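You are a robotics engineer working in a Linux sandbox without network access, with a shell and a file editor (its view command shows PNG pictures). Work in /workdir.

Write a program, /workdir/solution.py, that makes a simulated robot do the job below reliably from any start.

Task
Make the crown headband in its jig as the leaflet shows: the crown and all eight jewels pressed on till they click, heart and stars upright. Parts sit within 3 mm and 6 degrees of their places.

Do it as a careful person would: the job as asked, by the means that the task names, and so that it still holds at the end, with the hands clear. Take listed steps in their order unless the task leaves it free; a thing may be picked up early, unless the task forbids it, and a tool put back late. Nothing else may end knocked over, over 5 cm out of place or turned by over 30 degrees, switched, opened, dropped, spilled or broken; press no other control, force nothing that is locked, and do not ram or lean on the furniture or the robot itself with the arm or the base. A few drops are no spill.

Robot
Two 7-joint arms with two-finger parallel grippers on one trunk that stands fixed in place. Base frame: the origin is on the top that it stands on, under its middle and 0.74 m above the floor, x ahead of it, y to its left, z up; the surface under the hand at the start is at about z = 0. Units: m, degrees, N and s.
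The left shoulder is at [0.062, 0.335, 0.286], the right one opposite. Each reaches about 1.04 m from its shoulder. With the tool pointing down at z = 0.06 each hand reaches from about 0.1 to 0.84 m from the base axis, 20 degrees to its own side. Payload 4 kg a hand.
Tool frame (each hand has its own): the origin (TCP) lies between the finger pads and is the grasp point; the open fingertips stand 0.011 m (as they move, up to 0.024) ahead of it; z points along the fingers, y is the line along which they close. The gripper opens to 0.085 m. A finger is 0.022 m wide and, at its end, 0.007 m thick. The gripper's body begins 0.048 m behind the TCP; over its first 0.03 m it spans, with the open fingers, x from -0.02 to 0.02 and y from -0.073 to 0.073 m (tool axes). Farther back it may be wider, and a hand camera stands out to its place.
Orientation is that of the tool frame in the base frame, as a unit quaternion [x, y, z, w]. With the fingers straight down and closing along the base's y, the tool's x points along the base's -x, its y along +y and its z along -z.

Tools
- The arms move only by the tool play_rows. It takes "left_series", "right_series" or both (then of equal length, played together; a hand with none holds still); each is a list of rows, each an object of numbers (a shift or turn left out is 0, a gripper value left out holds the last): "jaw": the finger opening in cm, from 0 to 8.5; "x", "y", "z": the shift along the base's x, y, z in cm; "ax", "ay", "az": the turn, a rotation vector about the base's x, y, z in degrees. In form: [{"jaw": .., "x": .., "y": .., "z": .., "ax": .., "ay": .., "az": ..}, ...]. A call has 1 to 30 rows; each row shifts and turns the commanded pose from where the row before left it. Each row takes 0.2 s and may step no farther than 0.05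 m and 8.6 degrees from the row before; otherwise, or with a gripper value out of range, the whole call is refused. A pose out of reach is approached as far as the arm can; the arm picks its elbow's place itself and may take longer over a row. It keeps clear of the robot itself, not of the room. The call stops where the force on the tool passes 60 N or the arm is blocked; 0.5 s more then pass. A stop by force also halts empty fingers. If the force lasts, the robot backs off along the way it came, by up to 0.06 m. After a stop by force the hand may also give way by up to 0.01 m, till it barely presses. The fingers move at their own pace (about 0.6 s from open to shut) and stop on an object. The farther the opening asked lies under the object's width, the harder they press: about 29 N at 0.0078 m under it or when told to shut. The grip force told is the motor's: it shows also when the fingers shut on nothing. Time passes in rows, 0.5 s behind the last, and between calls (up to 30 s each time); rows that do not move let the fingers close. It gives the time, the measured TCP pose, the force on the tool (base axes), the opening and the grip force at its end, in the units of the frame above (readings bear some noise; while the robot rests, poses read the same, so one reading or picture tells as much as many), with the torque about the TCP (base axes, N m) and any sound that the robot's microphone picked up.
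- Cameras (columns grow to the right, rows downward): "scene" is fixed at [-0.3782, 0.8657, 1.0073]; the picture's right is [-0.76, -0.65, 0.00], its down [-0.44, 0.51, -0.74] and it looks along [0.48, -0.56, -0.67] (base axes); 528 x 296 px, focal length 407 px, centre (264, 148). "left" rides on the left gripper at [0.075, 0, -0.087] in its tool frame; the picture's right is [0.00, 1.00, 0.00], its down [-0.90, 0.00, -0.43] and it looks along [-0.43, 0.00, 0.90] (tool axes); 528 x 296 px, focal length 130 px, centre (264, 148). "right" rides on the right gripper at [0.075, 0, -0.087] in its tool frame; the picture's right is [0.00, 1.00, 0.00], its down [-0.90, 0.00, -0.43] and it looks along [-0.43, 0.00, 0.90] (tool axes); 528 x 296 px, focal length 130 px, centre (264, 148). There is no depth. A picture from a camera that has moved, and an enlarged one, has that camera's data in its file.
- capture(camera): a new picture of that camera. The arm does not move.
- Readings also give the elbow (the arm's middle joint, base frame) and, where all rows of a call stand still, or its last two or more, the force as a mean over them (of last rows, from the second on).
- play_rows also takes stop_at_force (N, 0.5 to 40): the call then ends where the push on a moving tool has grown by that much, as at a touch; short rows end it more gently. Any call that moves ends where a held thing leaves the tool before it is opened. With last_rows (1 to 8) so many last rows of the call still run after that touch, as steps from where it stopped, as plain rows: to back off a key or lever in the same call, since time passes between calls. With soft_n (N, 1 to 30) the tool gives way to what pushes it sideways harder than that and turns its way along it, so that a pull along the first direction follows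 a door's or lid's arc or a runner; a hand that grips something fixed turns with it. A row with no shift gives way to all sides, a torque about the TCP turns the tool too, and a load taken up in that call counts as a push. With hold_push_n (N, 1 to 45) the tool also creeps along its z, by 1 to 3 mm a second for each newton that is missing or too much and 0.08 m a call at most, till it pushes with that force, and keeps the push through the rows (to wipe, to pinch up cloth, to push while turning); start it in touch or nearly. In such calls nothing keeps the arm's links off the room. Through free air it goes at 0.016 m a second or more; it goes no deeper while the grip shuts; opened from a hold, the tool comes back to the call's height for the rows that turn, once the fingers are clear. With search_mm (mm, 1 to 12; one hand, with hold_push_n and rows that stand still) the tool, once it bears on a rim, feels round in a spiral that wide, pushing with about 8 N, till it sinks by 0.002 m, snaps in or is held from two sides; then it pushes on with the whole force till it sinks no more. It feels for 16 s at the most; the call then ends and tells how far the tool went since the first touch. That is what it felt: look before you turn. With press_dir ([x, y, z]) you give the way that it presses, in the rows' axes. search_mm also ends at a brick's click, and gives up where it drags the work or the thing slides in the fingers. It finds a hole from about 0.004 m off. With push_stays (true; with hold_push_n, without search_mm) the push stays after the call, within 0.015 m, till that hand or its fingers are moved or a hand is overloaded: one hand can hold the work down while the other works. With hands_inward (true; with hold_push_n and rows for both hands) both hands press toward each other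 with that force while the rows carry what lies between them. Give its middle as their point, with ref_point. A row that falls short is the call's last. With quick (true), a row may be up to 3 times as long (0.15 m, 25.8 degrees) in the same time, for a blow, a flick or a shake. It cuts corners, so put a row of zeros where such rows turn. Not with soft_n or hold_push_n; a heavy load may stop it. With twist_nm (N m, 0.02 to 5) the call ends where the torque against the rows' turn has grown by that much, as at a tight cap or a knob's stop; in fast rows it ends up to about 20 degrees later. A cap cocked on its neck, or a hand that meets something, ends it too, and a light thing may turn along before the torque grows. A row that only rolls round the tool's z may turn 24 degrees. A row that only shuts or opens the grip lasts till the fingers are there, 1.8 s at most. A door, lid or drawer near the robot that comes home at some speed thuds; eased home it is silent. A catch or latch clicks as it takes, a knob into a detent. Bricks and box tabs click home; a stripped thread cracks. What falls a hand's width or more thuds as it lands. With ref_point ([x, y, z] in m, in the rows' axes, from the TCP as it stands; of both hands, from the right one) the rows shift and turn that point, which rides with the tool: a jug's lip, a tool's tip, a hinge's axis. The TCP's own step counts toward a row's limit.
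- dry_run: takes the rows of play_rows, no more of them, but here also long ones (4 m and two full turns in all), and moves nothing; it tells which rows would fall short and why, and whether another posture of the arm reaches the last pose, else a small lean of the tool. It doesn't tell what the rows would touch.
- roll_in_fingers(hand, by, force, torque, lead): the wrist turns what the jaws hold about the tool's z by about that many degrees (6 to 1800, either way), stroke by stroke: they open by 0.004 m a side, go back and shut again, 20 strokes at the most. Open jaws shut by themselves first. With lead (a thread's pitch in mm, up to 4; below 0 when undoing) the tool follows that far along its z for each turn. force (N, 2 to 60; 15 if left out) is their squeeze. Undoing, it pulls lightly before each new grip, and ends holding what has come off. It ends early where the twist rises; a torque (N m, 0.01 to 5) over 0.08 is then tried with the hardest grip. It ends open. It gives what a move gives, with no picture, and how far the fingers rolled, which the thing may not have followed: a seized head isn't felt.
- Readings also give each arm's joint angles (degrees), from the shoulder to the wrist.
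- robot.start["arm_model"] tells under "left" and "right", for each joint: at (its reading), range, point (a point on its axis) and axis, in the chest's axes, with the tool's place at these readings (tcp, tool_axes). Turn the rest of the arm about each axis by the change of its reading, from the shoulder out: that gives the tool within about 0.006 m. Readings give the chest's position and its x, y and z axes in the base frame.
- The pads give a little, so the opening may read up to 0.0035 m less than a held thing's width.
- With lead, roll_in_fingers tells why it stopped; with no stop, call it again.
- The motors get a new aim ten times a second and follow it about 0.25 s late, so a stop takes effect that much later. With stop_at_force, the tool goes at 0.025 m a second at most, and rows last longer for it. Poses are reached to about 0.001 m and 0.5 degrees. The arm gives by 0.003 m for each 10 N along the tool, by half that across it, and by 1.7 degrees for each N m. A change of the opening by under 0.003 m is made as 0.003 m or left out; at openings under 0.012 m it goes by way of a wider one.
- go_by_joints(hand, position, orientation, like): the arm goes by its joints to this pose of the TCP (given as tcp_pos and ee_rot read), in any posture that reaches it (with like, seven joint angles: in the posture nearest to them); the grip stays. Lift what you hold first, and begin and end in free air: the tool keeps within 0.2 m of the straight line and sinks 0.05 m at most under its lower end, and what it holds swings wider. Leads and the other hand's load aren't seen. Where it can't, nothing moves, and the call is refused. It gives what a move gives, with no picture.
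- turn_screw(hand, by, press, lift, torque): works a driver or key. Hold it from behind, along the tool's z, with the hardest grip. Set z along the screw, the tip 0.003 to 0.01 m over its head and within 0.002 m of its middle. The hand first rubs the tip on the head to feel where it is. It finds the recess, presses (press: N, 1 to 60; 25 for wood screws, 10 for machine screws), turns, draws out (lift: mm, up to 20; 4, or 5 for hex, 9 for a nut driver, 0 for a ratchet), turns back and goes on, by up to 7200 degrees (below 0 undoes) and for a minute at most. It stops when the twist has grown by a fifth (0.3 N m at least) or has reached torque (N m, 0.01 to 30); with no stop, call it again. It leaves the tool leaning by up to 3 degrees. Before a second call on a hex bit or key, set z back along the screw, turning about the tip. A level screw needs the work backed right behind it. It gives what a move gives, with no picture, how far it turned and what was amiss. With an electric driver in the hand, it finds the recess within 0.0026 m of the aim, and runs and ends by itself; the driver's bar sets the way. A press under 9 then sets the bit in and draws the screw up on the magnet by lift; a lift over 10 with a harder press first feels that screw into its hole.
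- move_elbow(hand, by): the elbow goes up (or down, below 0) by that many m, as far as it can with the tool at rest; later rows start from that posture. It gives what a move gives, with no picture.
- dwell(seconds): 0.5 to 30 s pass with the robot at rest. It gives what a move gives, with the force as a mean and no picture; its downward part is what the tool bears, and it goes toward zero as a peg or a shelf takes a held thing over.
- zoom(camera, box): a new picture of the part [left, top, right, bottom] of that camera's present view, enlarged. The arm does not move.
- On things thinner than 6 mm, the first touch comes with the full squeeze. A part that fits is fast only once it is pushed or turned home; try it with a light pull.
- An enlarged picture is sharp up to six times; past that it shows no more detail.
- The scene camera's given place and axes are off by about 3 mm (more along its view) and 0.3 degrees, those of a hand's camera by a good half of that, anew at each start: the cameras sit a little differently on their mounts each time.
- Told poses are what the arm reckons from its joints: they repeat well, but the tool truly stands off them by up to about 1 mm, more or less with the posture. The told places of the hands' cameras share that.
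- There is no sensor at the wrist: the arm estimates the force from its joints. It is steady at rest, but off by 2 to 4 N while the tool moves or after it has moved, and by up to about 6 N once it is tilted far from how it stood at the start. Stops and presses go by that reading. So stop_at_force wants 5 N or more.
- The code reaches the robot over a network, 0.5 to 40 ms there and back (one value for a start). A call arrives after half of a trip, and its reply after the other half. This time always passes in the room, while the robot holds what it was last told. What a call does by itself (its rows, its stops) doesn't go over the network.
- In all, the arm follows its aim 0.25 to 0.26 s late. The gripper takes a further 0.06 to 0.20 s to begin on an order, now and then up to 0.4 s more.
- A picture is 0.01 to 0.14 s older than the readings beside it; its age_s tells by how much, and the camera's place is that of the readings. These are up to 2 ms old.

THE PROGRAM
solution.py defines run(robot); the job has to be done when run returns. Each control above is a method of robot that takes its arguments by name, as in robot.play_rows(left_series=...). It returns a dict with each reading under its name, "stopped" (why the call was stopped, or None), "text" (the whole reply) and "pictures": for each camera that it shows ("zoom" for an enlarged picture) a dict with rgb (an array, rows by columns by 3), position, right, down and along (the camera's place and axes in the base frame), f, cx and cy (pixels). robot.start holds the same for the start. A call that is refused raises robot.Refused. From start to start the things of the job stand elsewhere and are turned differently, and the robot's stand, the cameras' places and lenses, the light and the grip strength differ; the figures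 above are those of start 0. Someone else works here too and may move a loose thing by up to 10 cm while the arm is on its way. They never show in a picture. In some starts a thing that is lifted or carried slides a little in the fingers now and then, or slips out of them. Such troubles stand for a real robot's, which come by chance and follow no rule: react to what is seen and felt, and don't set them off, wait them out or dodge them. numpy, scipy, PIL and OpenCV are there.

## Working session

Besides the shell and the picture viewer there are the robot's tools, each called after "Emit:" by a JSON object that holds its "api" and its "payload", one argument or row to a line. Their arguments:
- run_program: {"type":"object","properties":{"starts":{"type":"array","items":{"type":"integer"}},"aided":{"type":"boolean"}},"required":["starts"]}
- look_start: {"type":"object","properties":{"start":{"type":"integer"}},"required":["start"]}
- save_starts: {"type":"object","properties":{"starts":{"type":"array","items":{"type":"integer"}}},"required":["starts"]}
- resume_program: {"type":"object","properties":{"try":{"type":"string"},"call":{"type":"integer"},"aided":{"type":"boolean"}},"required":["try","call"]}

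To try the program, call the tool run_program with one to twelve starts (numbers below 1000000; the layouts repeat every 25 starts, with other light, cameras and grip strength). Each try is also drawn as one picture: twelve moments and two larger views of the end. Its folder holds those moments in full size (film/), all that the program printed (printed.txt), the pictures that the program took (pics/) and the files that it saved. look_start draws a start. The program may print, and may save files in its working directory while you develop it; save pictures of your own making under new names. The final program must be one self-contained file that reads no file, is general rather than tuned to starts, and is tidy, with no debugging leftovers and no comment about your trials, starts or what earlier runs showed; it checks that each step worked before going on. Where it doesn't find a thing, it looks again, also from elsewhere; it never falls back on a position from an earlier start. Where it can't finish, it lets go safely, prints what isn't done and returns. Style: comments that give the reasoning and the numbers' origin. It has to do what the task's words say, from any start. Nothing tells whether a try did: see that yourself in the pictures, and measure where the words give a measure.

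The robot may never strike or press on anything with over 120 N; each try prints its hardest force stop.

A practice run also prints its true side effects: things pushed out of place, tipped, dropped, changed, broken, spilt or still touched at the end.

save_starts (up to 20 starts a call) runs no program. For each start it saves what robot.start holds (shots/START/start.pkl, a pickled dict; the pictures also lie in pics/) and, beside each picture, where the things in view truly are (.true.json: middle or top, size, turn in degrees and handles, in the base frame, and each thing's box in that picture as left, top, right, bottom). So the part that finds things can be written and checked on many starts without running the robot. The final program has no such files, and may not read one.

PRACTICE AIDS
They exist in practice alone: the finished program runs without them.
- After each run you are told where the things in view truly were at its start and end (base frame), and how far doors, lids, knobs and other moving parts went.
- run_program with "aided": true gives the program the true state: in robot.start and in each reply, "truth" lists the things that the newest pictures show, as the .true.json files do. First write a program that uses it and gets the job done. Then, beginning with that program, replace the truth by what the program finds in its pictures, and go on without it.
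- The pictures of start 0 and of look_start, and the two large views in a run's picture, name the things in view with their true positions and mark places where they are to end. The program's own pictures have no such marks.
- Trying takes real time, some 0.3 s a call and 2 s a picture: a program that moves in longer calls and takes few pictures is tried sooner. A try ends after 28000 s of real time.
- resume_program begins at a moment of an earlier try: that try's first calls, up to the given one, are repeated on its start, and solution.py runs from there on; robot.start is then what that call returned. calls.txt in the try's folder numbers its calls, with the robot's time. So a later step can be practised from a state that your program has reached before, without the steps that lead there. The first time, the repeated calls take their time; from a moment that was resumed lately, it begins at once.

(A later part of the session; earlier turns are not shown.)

```bash
cd /workdir && sed -n 381,900p src/p5_job.py; cat my/dbg.py; cat my/sum.py
```

```text
        if kind is CROWN:
            views = [arm.look_at(guess @ shift(x), 0.04, 0.05) for x in (-0.036, 0.036)]
        else:
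            views = [arm.look_at(guess, 0.016, 0.016)]
        part, quality = fit_part(views, kind, guess, 4 * MM if kind is CROWN else 2.5 * MM, leeway)
        if quality < 0.35:
            raise Trouble('the %s was not made out in the fingers' % kind.name)
        # A jewel's apparent size changes with the light. One that hasn't moved in the picture hasn't slid.
        slide, sight = (part - guess)[:3, 3], unit(guess[:3, 3] - views[0].eye)
        if kind is not CROWN and np.linalg.norm(np.cross(slide, sight)) < 0.45 * MM:
            part = shift(*-sight * (slide @ sight)) @ part
        plan.hold = inv(part) @ views[0].tool

    # ----- setting -----

    @staticmethod
    def line_up(arm, home):
        """Come down over home; returns the aim that gets there. The joints stick by up to a millimetre."""
        aim = home
        for height in (11, 9, 7.5, 6.5):
            arm.move(raised(aim, height * MM), 0.003)
            miss = (home - arm.tool)[:3, 3] * (1, 1, 0)
            if np.linalg.norm(miss) < 0.25 * MM:
                break
            aim = pose(0.8 * miss) @ aim
        return aim

    @staticmethod
    def press(arm, home, entered):
        """Push down toward home till it clicks; returns how far over home the tool came to rest.

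        The arm is a spring of 1.4 to 3 N/mm, so aiming deeper raises the push. A part that is held
        up higher than entered has missed, and a firm push would only tip it in the fingers.
        """
        idle, start = arm.force[2], max(-3, (home - arm.aim)[2, 3] / MM)
        for depth in np.r_[start:3:1.5, 3:30:2.5] * MM:
            arm.move(raised(home, -depth), 0.0015)
            rest = (arm.tool - home)[2, 3]
            if arm.clicked or arm.force[2] - idle > FIRM or (rest > entered and rest + depth > 2.5 * MM):
                break
        # Ease off, or the tool would plunge to its aim when the fingers let go.
        arm.move(raised(home, rest), 0.005)
        return rest

    def push_on_top(self, arm, spot):
        """A part that has entered but gave way in the grip is pushed home with the shut fingertips."""
        # If the tool leans by 3 degrees or more, the lower edge of the tips has to do the pushing.
        edge = np.clip(20 * arm.aim[2, 0], -1, 1) * (PAD_WIDTH / 2 - 1 * MM)
        home = pose(spot, arm.aim[:3, :3]) @ shift(edge, 0, -tip_ahead(0))
        arm.move(raised(arm.aim, 0.035), 0.01)
        arm.grip(0)
        arm.move(raised(home, 0.01), 0.01)
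        self.press(arm, home, np.inf)

    def place(self, plan, place):
        """Carry the part to its seat, press it home and let go."""
        arm, kind = plan.arm, plan.kind
        seat = self.seat(place) @ plan.spin
        height = CARRY_Z + kind.thick + (PEGS if kind is CROWN else 0)
        arm.move(raised(arm.aim, max(0.02, height - plan.part[2, 3])), 0.01)
        self.check_opening(plan)
        self.travel(arm, raised(seat @ plan.hold, height - seat[2, 3]), plan.hand())
        leeway, pin = ((3,) * 6, PEGS) if kind is CROWN else ((1, 0.7, 1.5, 0.2, 0.2, 5), STUD)
        # A pin has entered once it is over half way in. After a miss, the felt height of its top counts too.
        entered, arm.clicked = 0.45 * pin, False
        for offset in SEARCH:
            arm.move(raised(seat @ plan.hold, 0.016), 0.008)
            self.check_hold(plan, leeway)
            rest = self.press(arm, self.line_up(arm, seat @ plan.hold @ shift(*offset * MM)), entered)
            self.measured_from = None
            if arm.clicked or rest < entered:
                break
            entered = max(entered, rest - 0.7 * pin)
        else:
            raise Trouble('the %s does not go into its place' % kind.name)
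        arm.grip(plan.open)
        self.holding = None
        if not arm.clicked:
            self.push_on_top(arm, apply(seat, BETWEEN_PEGS if kind is CROWN else (0, 0, STONE)))
        if not arm.clicked:
            self.views = []
            raise Trouble('the %s did not click' % kind.name)
        if place is None:
            self.crown = seat
        else:
            self.done.append((kind, place))

    def inspect(self, plan, place):
        """Rise from a part that has clicked and see that it sits in its place."""
        arm, kind, tool = plan.arm, plan.kind, plan.arm.aim
        arm.move(raised(tool, 0.016), 0.008)
        close = self.measure_crown(arm, tool)
        if place is None:
            seat, part = self.seat(place), self.crown
        else:
            seat = self.seat(place) @ plan.spin
            if match_part(close[0], kind, seat, 0.005)[0] < 0.3:
                self.done.pop()
                raise Trouble('the %s is not on the crown' % kind.name)
            part, _ = fit_part(close, kind, seat, 2.5 * MM, (3, 3, 0.5, 0.2, 0.2, 8))
        if distance(part, seat) > 3 * MM or (kind.symmetry > 36 and angle(part, seat) > 6):
            print('The %s has clicked, but does not look straight.' % kind.name)

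    def let_go(self):
        """After trouble: set down what is held where it was taken, open the fingers and rise."""
        arm, plan, self.holding = self.arm, self.holding, None
        if plan and arm.opening > plan.grip.width - 6 * MM:
            goal = plan.part @ plan.hold
            if distance(arm.aim, goal) > 0.01:
                arm.move(arm.lifted(arm.aim, goal[2, 3] + CARRY_Z), 0.01)
                try:
                    self.travel(arm, raised(goal, CARRY_Z), plan.hand())
                except (Trouble, self.robot.Refused):
                    goal = raised(arm.aim, goal[2, 3] - arm.aim[2, 3])
                arm.move(raised(goal, -1 * MM), 0.005, stop_at_force=TOUCH)
        if plan:
            arm.grip(plan.open)
            self.views = []
        arm.move(arm.lifted(arm.aim, 0.12), 0.01)
        arm.grip(FULL_OPENING)

    def attach(self, kind, place):
        """Put one part on, trying again after trouble; returns whether it is on."""
        last_seen, self.failed, count = self.tab, [], len(self.done)
        for _ in range(ATTEMPTS):
            try:
                self.plan = None
                last_seen = self.locate(kind, last_seen)
                plan = self.pick(kind, last_seen, place)
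                self.place(plan, place)
                self.inspect(plan, place)
            except (Trouble, self.robot.Refused) as trouble:
                print('Trouble:', trouble)
                if self.plan:
                    self.failed.append(self.plan.part @ self.plan.hold)
                self.let_go()
            if self.crown is not None if place is None else len(self.done) > count:
                return True
        return False


def run(robot):
    job = Job(robot)
    to_do = [(CROWN, None)] + [(kind, shift(x * MM, y * MM, SETTING)) for kind, (x, y) in STEPS]
    try:
        job.survey()
        while to_do and job.attach(*to_do[0]):
            to_do.pop(0)
    except (Trouble, robot.Refused) as trouble:
        print('Trouble:', trouble)
    job.arm.move(job.arm.lifted(job.arm.aim, 0.18))
    if to_do:
        print('Not done:', ', '.join(kind.name for kind, _ in to_do))
    else:
        print('The crown and all eight jewels have clicked into their places.')

# ---- debugging wrappers (not part of the final program) ----
import pickle, sys, time
np.set_printoptions(suppress=True, linewidth=200, precision=2)
NOISE = ('left_', 'right_', 'chest', 't:', 'left joints', 'right joints', 'head pan', 'hardest press', 'stops so far')
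LOG = open('log.txt', 'w'); FITS = []
def P(*a): print(*a, file=LOG, flush=True)
def show(T): return f"{(T[:3,3]*1000).round(1)} yaw {yaw_of(T):.1f} tilt {min(tilt_of(T),180-tilt_of(T)):.1f}"
def diff(A, B):
    D = inv(B) @ A
    return f"{(D[:3,3]*1000).round(2)} {Rotation.from_matrix(D[:3,:3]).as_rotvec(degrees=True).round(2)}"
def slim(v): return dict(rgb=(v.rgb.clip(0, 255) + .5).astype(np.uint8), frame=v.frame, tool=v.tool, opening=v.opening, f=v.f, centre=v.centre)
_fit = fit_part
def fit_part(views, kind, guess, reach, leeway, *a):
    T, q = _fit(views, kind, guess, reach, leeway, *a); who = sys._getframe(1).f_code.co_name
    P(f'   fit#{len(FITS)} {who} {kind.name[:6]} n={len(views)} q={q:.2f} d={diff(T, guess)} | {show(T)}')
    for v in views:
        if not hasattr(v, 'slim'): v.slim = slim(v)
    FITS.append((who, kind.name, [v.slim for v in views], guess, reach, leeway, T, q))
    return T, q
_match = match_part
def match_part(view, kind, guess, spread, *a):
    s, T = _match(view, kind, guess, spread, *a); P(f'   match {s:.2f} {show(T)}'); return s, T
_play = Arm.play
def play(self, rows, **o):
    ok = _play(self, rows, **o); t = self.reply['text']
    who = sys._getframe(2).f_code.co_name
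    if who == 'press': P(f'      aim {self.aim[2,3]*1000:.1f} at {(self.tool[:3,3]*1000).round(1)} F {self.force} w {self.opening*1000:.1f}', 'SNAP' if 'heard' in t else '')
    extra = [l for l in t.split('\n') if not l.startswith(NOISE) and 'heard: snap' != l.strip()]
    if extra or (who != 'press' and 'heard' in t): P('   !!', who, self.reply['t'], [l[:150] for l in t.split('\n') if not l.startswith(NOISE)])
    return ok
Arm.play = play
def _wrap(name, fmt):
    f = getattr(Job, name)
    def g(self, *a, **k):
        try: r = f(self, *a, **k)
        except Exception as e:
            if name in ('pick', 'place', 'locate', 'survey', 'let_go', 'inspect'): P(' TROUBLE', name, repr(e)[:200], f"t={self.arm.reply['t']}")
            raise
        P(fmt(self, r, *a)); return r
    setattr(Job, name, g)
_wrap('survey', lambda s, r: f'survey leaflet {show(s.leaflet)} tab {show(s.tab)} mounts {[diff(a.mount, CAMERA) for a in s.arms]}')
_wrap('locate', lambda s, r, k, *a: f'== {k.name} t={s.arm.reply["t"]} {show(r)}')
_wrap('choose', lambda s, r, *a: f'  plan {r.arm.side} across {r.kind.grips.index(r.grip)} tool {show(r.part @ r.hold)} spin {yaw_of(r.spin):.0f} gap {[round(s.room.clearance(r.arm.body(T, r.arm.joints_for(T))) * 1000) for T in (r.part @ r.hold, a[2] @ r.spin @ r.hold)]}')
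_wrap('measure_tab', lambda s, r, *a: f'  tab {show(s.tab)}')
_wrap('pick', lambda s, r, *a: f'  picked w {r.arm.opening*1000:.1f}/{r.grip.width*1000:.1f} grip {r.arm.reply[r.arm.side + "_grip_force"]}')
_wrap('place', lambda s, r, *a: f'  placed t={s.arm.reply["t"]}')
_wrap('let_go', lambda s, r, *a: f'  let go')
_swing = Arm.swing_to
def swing_to(self, goal):
    go = self.robot.go_by_joints
    def spy(**k):
        r = go(**k)
        if r['stopped'] or 'heard' in r['text']: P('   !! swing', r['t'], r[self.side + '_tcp_pos'], [l[:150] for l in r['text'].split('\n') if not l.startswith(NOISE)])
        return r
    class R:
        def __getattr__(s, n): return spy if n == 'go_by_joints' else getattr(real, n)
    real, self.robot = self.robot, R()
    try: return _swing(self, goal)
    finally: self.robot = real
Arm.swing_to = swing_to
_press = Job.press
_line = Job.line_up; HOME = [None]
def line_up(arm, home):
    HOME[0] = home; return _line(arm, home)
def press(arm, aim, *a):
    home = HOME[0] if HOME[0] is not None else arm.tool; HOME[0] = None
    P(f'    home {(home[:3,3]*1000).round(1)} q {arm.joints}'); r = _press(arm, aim, *a); P(f'    PRESS {arm.clicked} {((arm.tool-home)[:3,3]*1000).round(1)}'); return r
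Job.press = staticmethod(press); Job.line_up = staticmethod(line_up)
_feel = Job.feel_height
def feel_height(plan, view):
    z = plan.part[2, 3]; _feel(plan, view); P(f'   felt {plan.part[2,3]*1000:.1f} (seen {z*1000:.1f}) tool over goal {(plan.arm.tool - plan.part @ plan.hold)[2,3]*1000:.1f}')
Job.feel_height = staticmethod(feel_height)
_run = run
def run(robot):
    try: _run(robot)
    finally: pickle.dump(FITS, open('fits.pkl', 'wb'))
import sys,re,glob
for d in sorted(glob.glob(f'/workdir/runs/{sys.argv[1]}_*'),key=lambda s:int(s.split('start')[1])):
    L=open(d+'/log.txt').read().split('\n'); out=[]; cur=None
    for l in L:
        if l.startswith('=='): cur=[l.split()[1][:3]]; out.append(cur); mq=1
        elif cur is None: continue
        elif l.startswith('  plan'):
            m=re.search(r'plan (\w)\w+ across (\S+).*tilt (\S+)',l); cur[1:2]=[f'{m[1]}{float(m[2]):.0f}/{float(m[3]):.0f}']
        elif 'check_hold' in l:
            m=re.search(r'd=\[(.*?)\] \[(.*?)\]',l); a=[float(x) for x in m[1].split()]; b=[float(x) for x in m[2].split()]
            if abs(abs(a[0])*.76-abs(a[2])*.65)>1 or abs(a[1])>1 or max(map(abs,b))>6: cur.append(f'slip{[round(x,1) for x in a]}{[round(x) for x in b]}'.replace(' ',''))
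        if 'fit#' in l:
            q=float(re.search(r'q=(\S+)',l)[1])
            if q<.55 and 'sight' not in l: cur.append(f'q{q}@{l.split()[1][:7]}')
        if l.startswith('   felt'): m=l.replace(')','').split(); cur.append(f'f{m[1]}/{float(m[3])-float(m[1]):+.1f}')
        if 'PRESS' in l:
            z=l.split('[')[1].strip(']').split()[2]; cur.append(('ok' if 'True' in l else 'MISS')+z)
        if 'TROUBLE' in l: cur.append('T:'+l[l.index('(')+2:][:60].split("')")[0].split('")')[0])
        if '!!' in l: cur.append('!!'+l[l.index('['):][:50])
    print(d.split('start')[1],' | '.join(' '.join(c) for c in out))
```

```bash
cd /workdir && cat my/t3.py && OMP_NUM_THREADS=1 timeout 550 python3 my/t3.py 2>&1 | tail -30; ls runs | tail -15
```

```text
exec(open('/workdir/my/lv.py').read()); exec(open('/workdir/my/truth.py').read())
import time
def e(A,B):
    if A is None: return None
    d=inv(B)@A; return f"({d[0,3]*1000:.0f},{d[1,3]*1000:.0f},{yaw_of(d):.0f})"
for name,n,V in surveys():
    t=time.time(); tab=find_tab(V[1:]); 
    print(name,e(tab,true_tab(n)),end=' ')
    for vs in (V,V[1:],V[:1]): print(e(find_leaflet(vs,tab),true_leaf(n)),end=' | ')
    print(round(time.time()-t,1))
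018_start18 (1,0,-3) (3,-0,-0) | (6,2,-0) | None | 1.2
018_start9 (1,4,-3) (4,3,-0) | (4,3,-0) | (4,3,-0) | 1.2
019_start1 (5,0,-3) (4,2,-0) | (9,-1,-0) | (-3,12,1) | 1.2
019_start14 (3,2,-3) (-0,-4,-0) | (5,-0,-0) | (-4,-7,-0) | 1.3
019_start17 (0,4,-0) (3,1,1) | (6,3,1) | (-1,-2,1) | 1.2
019_start9 (1,4,-3) (4,3,-0) | (4,3,-0) | (4,3,-0) | 1.3
020_start100 (11,4,-0) (-1,0,-0) | (5,-1,-0) | (-6,-1,1) | 1.3
020_start101 (3,2,-3) (2,2,-1) | (2,0,-1) | (-7,12,-3) | 1.3
020_start102 (-1,4,-0) (5,6,1) | (2,4,1) | (15,19,1) | 1.3
020_start103 (-2,4,-0) (-0,4,-0) | (-2,6,1) | (8,12,-0) | 1.4
020_start104 (-1,7,-3) (-1,-2,-0) | (2,-1,-1) | (-1,-2,-0) | 1.2
020_start105 (-4,4,3) (4,4,1) | (8,1,1) | (-19,4,1) | 1.2
020_start106 (4,4,-0) (4,0,1) | (-2,4,-0) | (7,-0,1) | 1.2
020_start107 (1,4,-3) (5,4,-0) | (3,3,-0) | (8,6,1) | 1.3
020_start108 (1,4,-3) (5,5,-0) | (7,4,-0) | (10,8,1) | 1.2
020_start109 (-4,4,3) (5,1,0) | (3,-1,0) | (29,30,-1) | 1.3
020_start110 (-4,4,3) (2,3,0) | (2,1,0) | (-6,17,0) | 1.3
020_start111 (3,2,-3) (4,6,-0) | (2,1,-1) | (-1,18,1) | 1.3
023_start105 (-4,4,3) (4,4,1) | (8,1,1) | (-19,4,1) | 1.3
023_start109 (-4,4,3) (5,1,0) | (1,-1,0) | (29,30,-1) | 1.3
023_start112 (-6,2,3) (-2,-3,-1) | (-1,-1,-2) | (2,-8,0) | 1.3
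023_start113 (-4,4,3) (8,6,1) | (2,0,-1) | (17,16,1) | 1.3
023_start114 (-1,2,-3) (7,8,1) | (8,3,-0) | (16,25,1) | 1.3
023_start115 (-8,4,3) (-1,2,-0) | (-1,-2,-0) | (-5,5,-0) | 1.3
023_start116 (-2,1,-0) (-4,5,1) | (-1,3,-0) | (-7,6,1) | 1.2
023_start117 (0,1,-0) (6,2,1) | (4,-0,1) | (10,7,1) | 1.3
023_start118 (-4,4,-3) (2,5,-0) | (4,7,-0) | (-20,-14,2) | 1.2
023_start119 (-8,4,3) (1,3,0) | (-1,2,0) | (21,26,0) | 1.2
023_start120 (1,4,-3) (1,1,-1) | (3,2,-0) | None | 1.2
023_start121 (1,9,-3) (3,4,1) | (4,4,1) | (4,4,2) | 1.2
020_start111
021_start105
022_start105
023_start105
023_start109
023_start112
023_start113
023_start114
023_start115
023_start116
023_start117
023_start118
023_start119
023_start120
023_start121
```

Emit:
{"api": "run_program", "payload": {
  "starts": [115,118,119,121,105,102,122,123,124,125,126,127]
}}

```text
start 115: the program ran to its end; ended at 375 s after 364 calls; force stops 0; side effects: none; picture: runs/024_start115/film.png
truly, at the start (base frame, m): gold crown middle [0.125, -0.153, 0.016], turned -164.0 degrees; red heart jewel middle [0.418, -0.512, 0.01], turned -24.0 degrees; blue star jewel middle [0.424, -0.439, 0.01], turned -35.0 degrees; blue star jewel middle [0.415, -0.581, 0.01], turned -69.0 degrees; green round jewel middle [0.348, -0.506, 0.01], turned -49.0 degrees; pink round jewel middle [0.451, -0.549, 0.01], turned -40.0 degrees; purple round jewel middle [0.456, -0.478, 0.01], turned -49.0 degrees; pink round jewel middle [0.381, -0.544, 0.01], turned -29.0 degrees; green round jewel middle [0.489, -0.516, 0.01], turned -49.0 degrees; leaflet middle [0.534, -0.175, 0.133], turned -35.0 degrees; jewel tray middle [0.418, -0.511, 0.005], turned -49.0 degrees; pink headband middle [0.246,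 -0.32, 0.016], turned -45.0 degrees
truly, at the end (base frame, m): gold crown middle [0.3, -0.264, 0.023], turned -45.0 degrees; red heart jewel middle [0.293, -0.271, 0.033], turned -44.0 degrees; blue star jewel middle [0.265, -0.255, 0.033], turned 27.0 degrees; blue star jewel middle [0.309, -0.297, 0.033], turned -44.0 degrees; green round jewel middle [0.26, -0.219, 0.033], turned 27.0 degrees; pink round jewel middle [0.339, -0.27, 0.033], turned -8.0 degrees; purple round jewel middle [0.325, -0.238, 0.033], turned -8.0 degrees; pink round jewel middle [0.293, -0.225, 0.033], turned 28.0 degrees; green round jewel middle [0.346, -0.303, 0.033], turned -8.0 degrees; pink headband middle [0.245, -0.32, 0.016], turned -45.0 degrees; leaflet middle [0.534, -0.175, 0.133], turned -35.0 degrees; jewel tray middle [0.418, -0.511, 0.005], turned -49.0 degrees
The crown and all eight jewels have clicked into their places.

start 118: the program ran to its end; ended at 802 s after 596 calls; force stops 0; side effects: none; picture: runs/024_start118/film.png
truly, at the start (base frame, m): gold crown middle [0.094, -0.121, 0.018], turned 76.0 degrees; red heart jewel middle [0.392, -0.461, 0.01], turned -21.0 degrees; blue star jewel middle [0.395, -0.388, 0.01], turned -32.0 degrees; blue star jewel middle [0.391, -0.53, 0.01], turned -66.0 degrees; green round jewel middle [0.322, -0.458, 0.01], turned -46.0 degrees; pink round jewel middle [0.427, -0.496, 0.01], turned -37.0 degrees; purple round jewel middle [0.428, -0.425, 0.01], turned -46.0 degrees; pink round jewel middle [0.356, -0.494, 0.01], turned -26.0 degrees; green round jewel middle [0.463, -0.461, 0.01], turned -46.0 degrees; leaflet middle [0.468, -0.121, 0.133], turned -38.0 degrees; jewel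 tray middle [0.392, -0.46, 0.005], turned -46.0 degrees; pink headband middle [0.246, -0.32, 0.016], turned -45.0 degrees
truly, at the end (base frame, m): gold crown middle [0.31, -0.276, 0.025], turned -55.0 degrees; red heart jewel middle [0.301, -0.282, 0.035], turned -54.0 degrees; blue star jewel middle [0.277, -0.261, 0.036], turned 17.0 degrees; blue star jewel middle [0.313, -0.311, 0.035], turned -53.0 degrees; green round jewel middle [0.279, -0.225, 0.036], turned 18.0 degrees; pink round jewel middle [0.31, -0.237, 0.035], turned 18.0 degrees; purple round jewel middle [0.339, -0.256, 0.034], turned -20.0 degrees; pink round jewel middle [0.347, -0.289, 0.033], turned 17.0 degrees; green round jewel middle [0.337, -0.336, 0.018], turned -88.0 degrees; pink headband middle [0.245, -0.322, 0.02], turned -55.0 degrees; jewel tray middle [0.392, -0.46, 0.005], turned -46.0 degrees; leaflet middle [0.471, -0.117, 0.133], turned -38.0 degrees
Trouble: the green round jewel did not click
Trouble: something is in the way of the hand at the green round jewel
Trouble: the green round jewel is no longer where it was seen
Trouble: no green round jewel is to be seen
Trouble: the green round jewel did not click
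Trouble: neither arm can take the green round jewel to its place
Trouble: neither arm can take the green round jewel to its place
Trouble: neither arm can take the green round jewel to its place
Trouble: neither arm can take the green round jewel to its place
Trouble: neither arm can take the green round jewel to its place
Trouble: neither arm can take the green round jewel to its place
Not done: green round jewel

start 119: the program ran to its end; ended at 391 s after 369 calls; force stops 0; side effects: none; picture: runs/024_start119/film.png
truly, at the start (base frame, m): gold crown middle [0.163, -0.117, 0.008], turned 72.0 degrees; red heart jewel middle [0.38, -0.535, 0.01], turned -17.0 degrees; blue star jewel middle [0.377, -0.463, 0.01], turned -28.0 degrees; blue star jewel middle [0.385, -0.605, 0.01], turned -62.0 degrees; green round jewel middle [0.31, -0.538, 0.01], turned -42.0 degrees; pink round jewel middle [0.418, -0.568, 0.01], turned -33.0 degrees; purple round jewel middle [0.414, -0.497, 0.01], turned -42.0 degrees; pink round jewel middle [0.347, -0.572, 0.01], turned -22.0 degrees; green round jewel middle [0.451, -0.53, 0.01], turned -42.0 degrees; leaflet middle [0.439, -0.062, 0.133], turned -34.0 degrees; jewel tray middle [0.38, -0.534, 0.005], turned -42.0 degrees; pink headband middle [0.246, -0.32, 0.016], turned -45.0 degrees
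truly, at the end (base frame, m): gold crown middle [0.302, -0.264, 0.023], turned -45.0 degrees; red heart jewel middle [0.294, -0.272, 0.033], turned -45.0 degrees; blue star jewel middle [0.309, -0.298, 0.033], turned 29.0 degrees; blue star jewel middle [0.267, -0.255, 0.033], turned 26.0 degrees; green round jewel middle [0.262, -0.219, 0.033], turned 26.0 degrees; pink round jewel middle [0.34, -0.271, 0.033], turned 27.0 degrees; purple round jewel middle [0.327, -0.239, 0.033], turned -10.0 degrees; pink round jewel middle [0.295, -0.226, 0.033], turned 26.0 degrees; green round jewel middle [0.347, -0.304, 0.033], turned -9.0 degrees; pink headband middle [0.246, -0.32, 0.016], turned -45.0 degrees; leaflet middle [0.439, -0.062, 0.133], turned -34.0 degrees; jewel tray middle [0.38, -0.534, 0.005], turned -42.0 degrees
The crown and all eight jewels have clicked into their places.

start 121: the program ran to its end; ended at 389 s after 361 calls; force stops 0; side effects: none; picture: runs/024_start121/film.png
truly, at the start (base frame, m): gold crown middle [0.132, -0.204, 0.01], turned -152.0 degrees; red heart jewel middle [0.398, -0.53, 0.01], turned -6.0 degrees; blue star jewel middle [0.381, -0.46, 0.01], turned -17.0 degrees; blue star jewel middle [0.417, -0.597, 0.01], turned -51.0 degrees; green round jewel middle [0.33, -0.547, 0.01], turned -31.0 degrees; pink round jewel middle [0.441, -0.555, 0.01], turned -22.0 degrees; purple round jewel middle [0.424, -0.486, 0.01], turned -31.0 degrees; pink round jewel middle [0.373, -0.572, 0.01], turned -11.0 degrees; green round jewel middle [0.467, -0.512, 0.01], turned -31.0 degrees; leaflet middle [0.554, -0.197, 0.133], turned -66.0 degrees; jewel tray middle [0.398, -0.529, 0.005],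 turned -31.0 degrees; pink headband middle [0.246, -0.32, 0.016], turned -45.0 degrees
truly, at the end (base frame, m): gold crown middle [0.305, -0.268, 0.023], turned -48.0 degrees; red heart jewel middle [0.297, -0.275, 0.033], turned -47.0 degrees; blue star jewel middle [0.31, -0.302, 0.033], turned 25.0 degrees; blue star jewel middle [0.27, -0.257, 0.033], turned 23.0 degrees; green round jewel middle [0.268, -0.221, 0.033], turned 25.0 degrees; pink round jewel middle [0.343, -0.277, 0.033], turned 25.0 degrees; purple round jewel middle [0.331, -0.245, 0.033], turned 23.0 degrees; pink round jewel middle [0.3, -0.229, 0.033], turned 62.0 degrees; green round jewel middle [0.348, -0.31, 0.033], turned -12.0 degrees; pink headband middle [0.246, -0.321, 0.016], turned -48.0 degrees; leaflet middle [0.554, -0.197, 0.133], turned -66.0 degrees; jewel tray middle [0.398, -0.529, 0.005], turned -31.0 degrees
The crown and all eight jewels have clicked into their places.

start 105: the program ran to its end; ended at 432 s after 385 calls; force stops 0; side effects: none; picture: runs/024_start105/film.png
truly, at the start (base frame, m): gold crown middle [0.095, -0.177, 0.017], turned 137.0 degrees; red heart jewel middle [0.353, -0.561, 0.01], turned -16.0 degrees; blue star jewel middle [0.35, -0.489, 0.01], turned -27.0 degrees; blue star jewel middle [0.359, -0.63, 0.01], turned -61.0 degrees; green round jewel middle [0.283, -0.565, 0.01], turned -41.0 degrees; pink round jewel middle [0.391, -0.593, 0.01], turned -32.0 degrees; purple round jewel middle [0.387, -0.523, 0.01], turned -41.0 degrees; pink round jewel middle [0.321, -0.598, 0.01], turned -21.0 degrees; green round jewel middle [0.424, -0.556, 0.01], turned -41.0 degrees; leaflet middle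 [0.497, -0.171, 0.133], turned -43.0 degrees; jewel tray middle [0.354, -0.56, 0.005], turned -41.0 degrees
truly, at the end (base frame, m): gold crown middle [0.305, -0.268, 0.023], turned -48.0 degrees; red heart jewel middle [0.297, -0.275, 0.033], turned -48.0 degrees; blue star jewel middle [0.311, -0.302, 0.033], turned 25.0 degrees; blue star jewel middle [0.27, -0.258, 0.033], turned 24.0 degrees; green round jewel middle [0.348, -0.31, 0.033], turned 22.0 degrees; pink round jewel middle [0.343, -0.277, 0.033], turned 24.0 degrees; purple round jewel middle [0.331, -0.245, 0.033], turned 23.0 degrees; pink round jewel middle [0.3, -0.23, 0.033], turned 62.0 degrees; green round jewel middle [0.268, -0.221, 0.033], turned 26.0 degrees; pink headband middle [0.246, -0.321, 0.016], turned -48.0 degrees; leaflet middle [0.497, -0.171, 0.133], turned -43.0 degrees; jewel tray middle [0.353, -0.56, 0.005], turned -41.0 degrees
The crown and all eight jewels have clicked into their places.

start 102: the program ran to its end; ended at 400 s after 376 calls; force stops 0; side effects: none; picture: runs/024_start102/film.png
truly, at the start (base frame, m): gold crown middle [0.13, 0.114, 0.016], turned -22.0 degrees; red heart jewel middle [0.223, -0.292, 0.01], turned -61.0 degrees; blue star jewel middle [0.271, -0.238, 0.01], turned -72.0 degrees; pink round jewel middle [0.228, -0.342, 0.01], turned -77.0 degrees; purple round jewel middle [0.274, -0.288, 0.01], turned -86.0 degrees; green round jewel middle [0.278, -0.338, 0.01], turned -86.0 degrees; leaflet middle [0.487, -0.086, 0.133], turned -94.0 degrees
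truly, at the end (base frame, m): gold crown middle [0.226, -0.104, 0.023], turned -92.0 degrees; red heart jewel middle [0.216, -0.104, 0.033], turned -91.0 degrees; blue star jewel middle [0.208, -0.134, 0.035], turned -90.0 degrees; blue star jewel middle [0.209, -0.075, 0.033], turned -163.0 degrees; green round jewel middle [0.228, -0.164, 0.033], turned -92.0 degrees; pink round jewel middle [0.247, -0.137, 0.033], turned -55.0 degrees; purple round jewel middle [0.262, -0.106, 0.033], turned -92.0 degrees; pink round jewel middle [0.25, -0.073, 0.033], turned -57.0 degrees; green round jewel middle [0.233, -0.044, 0.033], turned -93.0 degrees; pink headband middle [0.148, -0.101, 0.016], turned -93.0 degrees; jewel tray middle [0.225, -0.293, 0.005], turned -86.0 degrees; leaflet middle [0.487, -0.086, 0.133], turned -94.0 degrees
The crown and all eight jewels have clicked into their places.

start 122: the program ran to its end; ended at 375 s after 358 calls; force stops 0; side effects: none; picture: runs/024_start122/film.png
truly, at the start (base frame, m): gold crown middle [0.169, -0.143, 0.01], turned -102.0 degrees; red heart jewel middle [0.465, -0.512, 0.01], turned -56.0 degrees; blue star jewel middle [0.509, -0.453, 0.01], turned -67.0 degrees; blue star jewel middle [0.426, -0.569, 0.01], turned -101.0 degrees; green round jewel middle [0.409, -0.47, 0.01], turned -81.0 degrees; pink round jewel middle [0.474, -0.561, 0.01], turned -72.0 degrees; purple round jewel middle [0.516, -0.503, 0.01], turned -81.0 degrees; pink round jewel middle [0.417, -0.519, 0.01], turned -61.0 degrees; green round jewel middle [0.524, -0.553, 0.01], turned -81.0 degrees; leaflet middle [0.427, -0.081, 0.133], turned -43.0 degrees; jewel tray middle [0.466, -0.511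, 0.005], turned -81.0 degrees; pink headband middle [0.246, -0.32, 0.016], turned -45.0 degrees
truly, at the end (base frame, m): gold crown middle [0.304, -0.266, 0.023], turned -47.0 degrees; red heart jewel middle [0.296, -0.273, 0.033], turned -48.0 degrees; blue star jewel middle [0.271, -0.256, 0.033], turned -48.0 degrees; blue star jewel middle [0.311, -0.3, 0.033], turned -46.0 degrees; green round jewel middle [0.348, -0.307, 0.033], turned -48.0 degrees; pink round jewel middle [0.298, -0.227, 0.033], turned -11.0 degrees; purple round jewel middle [0.33, -0.242, 0.033], turned -50.0 degrees; pink round jewel middle [0.342, -0.274, 0.033], turned -12.0 degrees; green round jewel middle [0.266, -0.219, 0.033], turned -11.0 degrees; pink headband middle [0.246, -0.32, 0.016], turned -47.0 degrees; leaflet middle [0.427, -0.081, 0.133], turned -43.0 degrees; jewel tray middle [0.466, -0.511, 0.005], turned -81.0 degrees
The crown and all eight jewels have clicked into their places.

start 123: the program ran to its end; ended at 447 s after 419 calls; force stops 0; side effects: none; picture: runs/024_start123/film.png
truly, at the start (base frame, m): gold crown middle [0.177, -0.107, 0.007], turned 50.0 degrees; red heart jewel middle [0.337, -0.495, 0.01], turned 6.0 degrees; blue star jewel middle [0.306, -0.43, 0.01], turned -5.0 degrees; blue star jewel middle [0.369, -0.557, 0.01], turned -39.0 degrees; green round jewel middle [0.273, -0.525, 0.01], turned -19.0 degrees; pink round jewel middle [0.384, -0.51, 0.01], turned -10.0 degrees; purple round jewel middle [0.353, -0.447, 0.01], turned -19.0 degrees; pink round jewel middle [0.321, -0.541, 0.01], turned 1.0 degrees; green round jewel middle [0.4, -0.463, 0.01], turned -19.0 degrees; leaflet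 middle [0.494, -0.12, 0.133], turned -53.0 degrees; jewel tray middle [0.337, -0.494, 0.005], turned -19.0 degrees; pink headband middle [0.211, -0.284, 0.016], turned -45.0 degrees
truly, at the end (base frame, m): gold crown middle [0.269, -0.23, 0.023], turned -47.0 degrees; red heart jewel middle [0.261, -0.238, 0.033], turned -46.0 degrees; blue star jewel middle [0.234, -0.22, 0.033], turned 24.0 degrees; blue star jewel middle [0.275, -0.264, 0.033], turned 27.0 degrees; green round jewel middle [0.23, -0.184, 0.033], turned 63.0 degrees; pink round jewel middle [0.263, -0.192, 0.033], turned 63.0 degrees; purple round jewel middle [0.294, -0.206, 0.033], turned 26.0 degrees; pink round jewel middle [0.307, -0.238, 0.033], turned 61.0 degrees; green round jewel middle [0.313, -0.271, 0.033], turned 25.0 degrees; pink headband middle [0.211, -0.285, 0.016], turned -46.0 degrees; leaflet middle [0.494, -0.12, 0.133], turned -53.0 degrees; jewel tray middle [0.336, -0.494, 0.005], turned -19.0 degrees
The crown and all eight jewels have clicked into their places.

start 124: the program ran to its end; ended at 409 s after 381 calls; force stops 0; side effects: none; picture: runs/024_start124/film.png
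truly, at the start (base frame, m): gold crown middle [0.098, -0.184, 0.017], turned -56.0 degrees; red heart jewel middle [0.391, -0.525, 0.01], turned -24.0 degrees; blue star jewel middle [0.397, -0.453, 0.01], turned -35.0 degrees; blue star jewel middle [0.387, -0.595, 0.01], turned -69.0 degrees; green round jewel middle [0.32, -0.519, 0.01], turned -49.0 degrees; pink round jewel middle [0.424, -0.562, 0.01], turned -40.0 degrees; purple round jewel middle [0.429, -0.492, 0.01], turned -49.0 degrees; pink round jewel middle [0.353, -0.557, 0.01], turned -29.0 degrees; green round jewel middle [0.462, -0.53, 0.01], turned -49.0 degrees; leaflet middle [0.384, -0.053, 0.133], turned -37.0 degrees; jewel tray middle [0.391, -0.524, 0.005], turned -49.0 degrees; pink headband middle [0.246, -0.32, 0.016], turned -45.0 degrees
truly, at the end (base frame, m): gold crown middle [0.305, -0.267, 0.023], turned -47.0 degrees; red heart jewel middle [0.297, -0.274, 0.033], turned -47.0 degrees; blue star jewel middle [0.311, -0.301, 0.033], turned 27.0 degrees; blue star jewel middle [0.27, -0.257, 0.033], turned 24.0 degrees; green round jewel middle [0.267, -0.22, 0.033], turned 24.0 degrees; pink round jewel middle [0.343, -0.275, 0.033], turned -10.0 degrees; purple round jewel middle [0.331, -0.243, 0.033], turned -11.0 degrees; pink round jewel middle [0.299, -0.228, 0.033], turned 26.0 degrees; green round jewel middle [0.349, -0.308, 0.033], turned -12.0 degrees; pink headband middle [0.247, -0.32, 0.016], turned -47.0 degrees; leaflet middle [0.384, -0.053, 0.133], turned -37.0 degrees; jewel tray middle [0.39, -0.524, 0.005], turned -49.0 degrees
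The crown and all eight jewels have clicked into their places.

start 125: the program ran to its end; ended at 403 s after 380 calls; force stops 0; side effects: none; picture: runs/024_start125/film.png
truly, at the start (base frame, m): gold crown middle [0.283, 0.426, 0.007], turned -109.0 degrees; red heart jewel middle [0.21, -0.09, 0.01], turned -35.0 degrees; blue star jewel middle [0.229, -0.02, 0.01], turned -46.0 degrees; blue star jewel middle [0.193, -0.157, 0.01], turned -80.0 degrees; green round jewel middle [0.142, -0.071, 0.01], turned -60.0 degrees; pink round jewel middle [0.235, -0.132, 0.01], turned -51.0 degrees; purple round jewel middle [0.254, -0.064, 0.01], turned -60.0 degrees; green round jewel middle [0.279, -0.107, 0.01], turned -60.0 degrees; leaflet middle [0.486, 0.293, 0.133], turned -88.0 degrees; jewel tray middle [0.21, -0.089, 0.005], turned -60.0 degrees
truly, at the end (base frame, m): gold crown middle [0.227, 0.203, 0.023], turned -88.0 degrees; red heart jewel middle [0.216, 0.202, 0.033], turned -88.0 degrees; blue star jewel middle [0.207, 0.233, 0.033], turned -18.0 degrees; blue star jewel middle [0.21, 0.172, 0.033], turned -87.0 degrees; green round jewel middle [0.233, 0.143, 0.033], turned -53.0 degrees; pink round jewel middle [0.248, 0.235, 0.033], turned -16.0 degrees; purple round jewel middle [0.262, 0.204, 0.033], turned -52.0 degrees; pink round jewel middle [0.25, 0.171, 0.033], turned -16.0 degrees; green round jewel middle [0.229, 0.263, 0.033], turned -16.0 degrees; pink headband middle [0.148, 0.2, 0.016], turned -88.0 degrees; jewel tray middle [0.21, -0.089, 0.005], turned -60.0 degrees; leaflet middle [0.486, 0.293, 0.133], turned -88.0 degrees
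The crown and all eight jewels have clicked into their places.

start 126: the program ran to its end; ended at 426 s after 390 calls; force stops 0; side effects: none; picture: runs/024_start126/film.png
truly, at the start (base frame, m): gold crown middle [0.161, -0.157, 0.008], turned 65.0 degrees; red heart jewel middle [0.414, -0.499, 0.01], turned -49.0 degrees; blue star jewel middle [0.449, -0.435, 0.01], turned -60.0 degrees; blue star jewel middle [0.382, -0.56, 0.01], turned -94.0 degrees; green round jewel middle [0.352, -0.464, 0.01], turned -74.0 degrees; pink round jewel middle [0.428, -0.546, 0.01], turned -65.0 degrees; purple round jewel middle [0.462, -0.484, 0.01], turned -74.0 degrees; pink round jewel middle [0.366, -0.512, 0.01], turned -54.0 degrees; green round jewel middle [0.476, -0.532, 0.01], turned -74.0 degrees; leaflet middle [0.544, -0.16, 0.133], turned -57.0 degrees; jewel tray middle [0.414, -0.498, 0.005], turned -74.0 degrees; pink headband middle [0.246, -0.32, 0.016], turned -45.0 degrees
truly, at the end (base frame, m): gold crown middle [0.306, -0.269, 0.023], turned -49.0 degrees; red heart jewel middle [0.298, -0.276, 0.033], turned -49.0 degrees; blue star jewel middle [0.312, -0.303, 0.033], turned -46.0 degrees; blue star jewel middle [0.273, -0.258, 0.033], turned -48.0 degrees; green round jewel middle [0.349, -0.311, 0.033], turned -49.0 degrees; pink round jewel middle [0.301, -0.23, 0.033], turned -12.0 degrees; purple round jewel middle [0.332, -0.245, 0.033], turned -48.0 degrees; pink round jewel middle [0.344, -0.278, 0.033], turned -13.0 degrees; green round jewel middle [0.269, -0.221, 0.033], turned -13.0 degrees; pink headband middle [0.246, -0.321, 0.016], turned -49.0 degrees; leaflet middle [0.544, -0.16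, 0.133], turned -57.0 degrees; jewel tray middle [0.415, -0.498, 0.005], turned -74.0 degrees
Trouble: something is in the way of the hand at the crown
Trouble: the red heart has moved
The crown and all eight jewels have clicked into their places.

start 127: the program ran to its end; ended at 397 s after 379 calls; force stops 0; side effects: none; picture: runs/024_start127/film.png
truly, at the start (base frame, m): gold crown middle [0.13, 0.114, 0.016], turned -22.0 degrees; red heart jewel middle [0.223, -0.292, 0.01], turned -61.0 degrees; blue star jewel middle [0.271, -0.238, 0.01], turned -72.0 degrees; blue star jewel middle [0.179, -0.346, 0.01], turned -106.0 degrees; green round jewel middle [0.17, -0.246, 0.01], turned -86.0 degrees; pink round jewel middle [0.228, -0.342, 0.01], turned -77.0 degrees; purple round jewel middle [0.274, -0.288, 0.01], turned -86.0 degrees; pink round jewel middle [0.174, -0.296, 0.01], turned -66.0 degrees; green round jewel middle [0.278, -0.338, 0.01], turned -86.0 degrees; leaflet middle [0.487, -0.086, 0.133], turned -94.0 degrees
truly, at the end (base frame, m): gold crown middle [0.227, -0.104, 0.023], turned -93.0 degrees; red heart jewel middle [0.216, -0.104, 0.033], turned -92.0 degrees; blue star jewel middle [0.208, -0.134, 0.033], turned -90.0 degrees; blue star jewel middle [0.21, -0.075, 0.033], turned -165.0 degrees; green round jewel middle [0.228, -0.165, 0.033], turned -92.0 degrees; pink round jewel middle [0.25, -0.074, 0.033], turned -56.0 degrees; purple round jewel middle [0.262, -0.106, 0.033], turned -92.0 degrees; pink round jewel middle [0.247, -0.137, 0.033], turned -56.0 degrees; green round jewel middle [0.234, -0.045, 0.033], turned -93.0 degrees; pink headband middle [0.148, -0.101, 0.016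], turned -92.0 degrees; jewel tray middle [0.224, -0.292, 0.005], turned -86.0 degrees; leaflet middle [0.487, -0.086, 0.133], turned -94.0 degrees
The crown and all eight jewels have clicked into their places.
```

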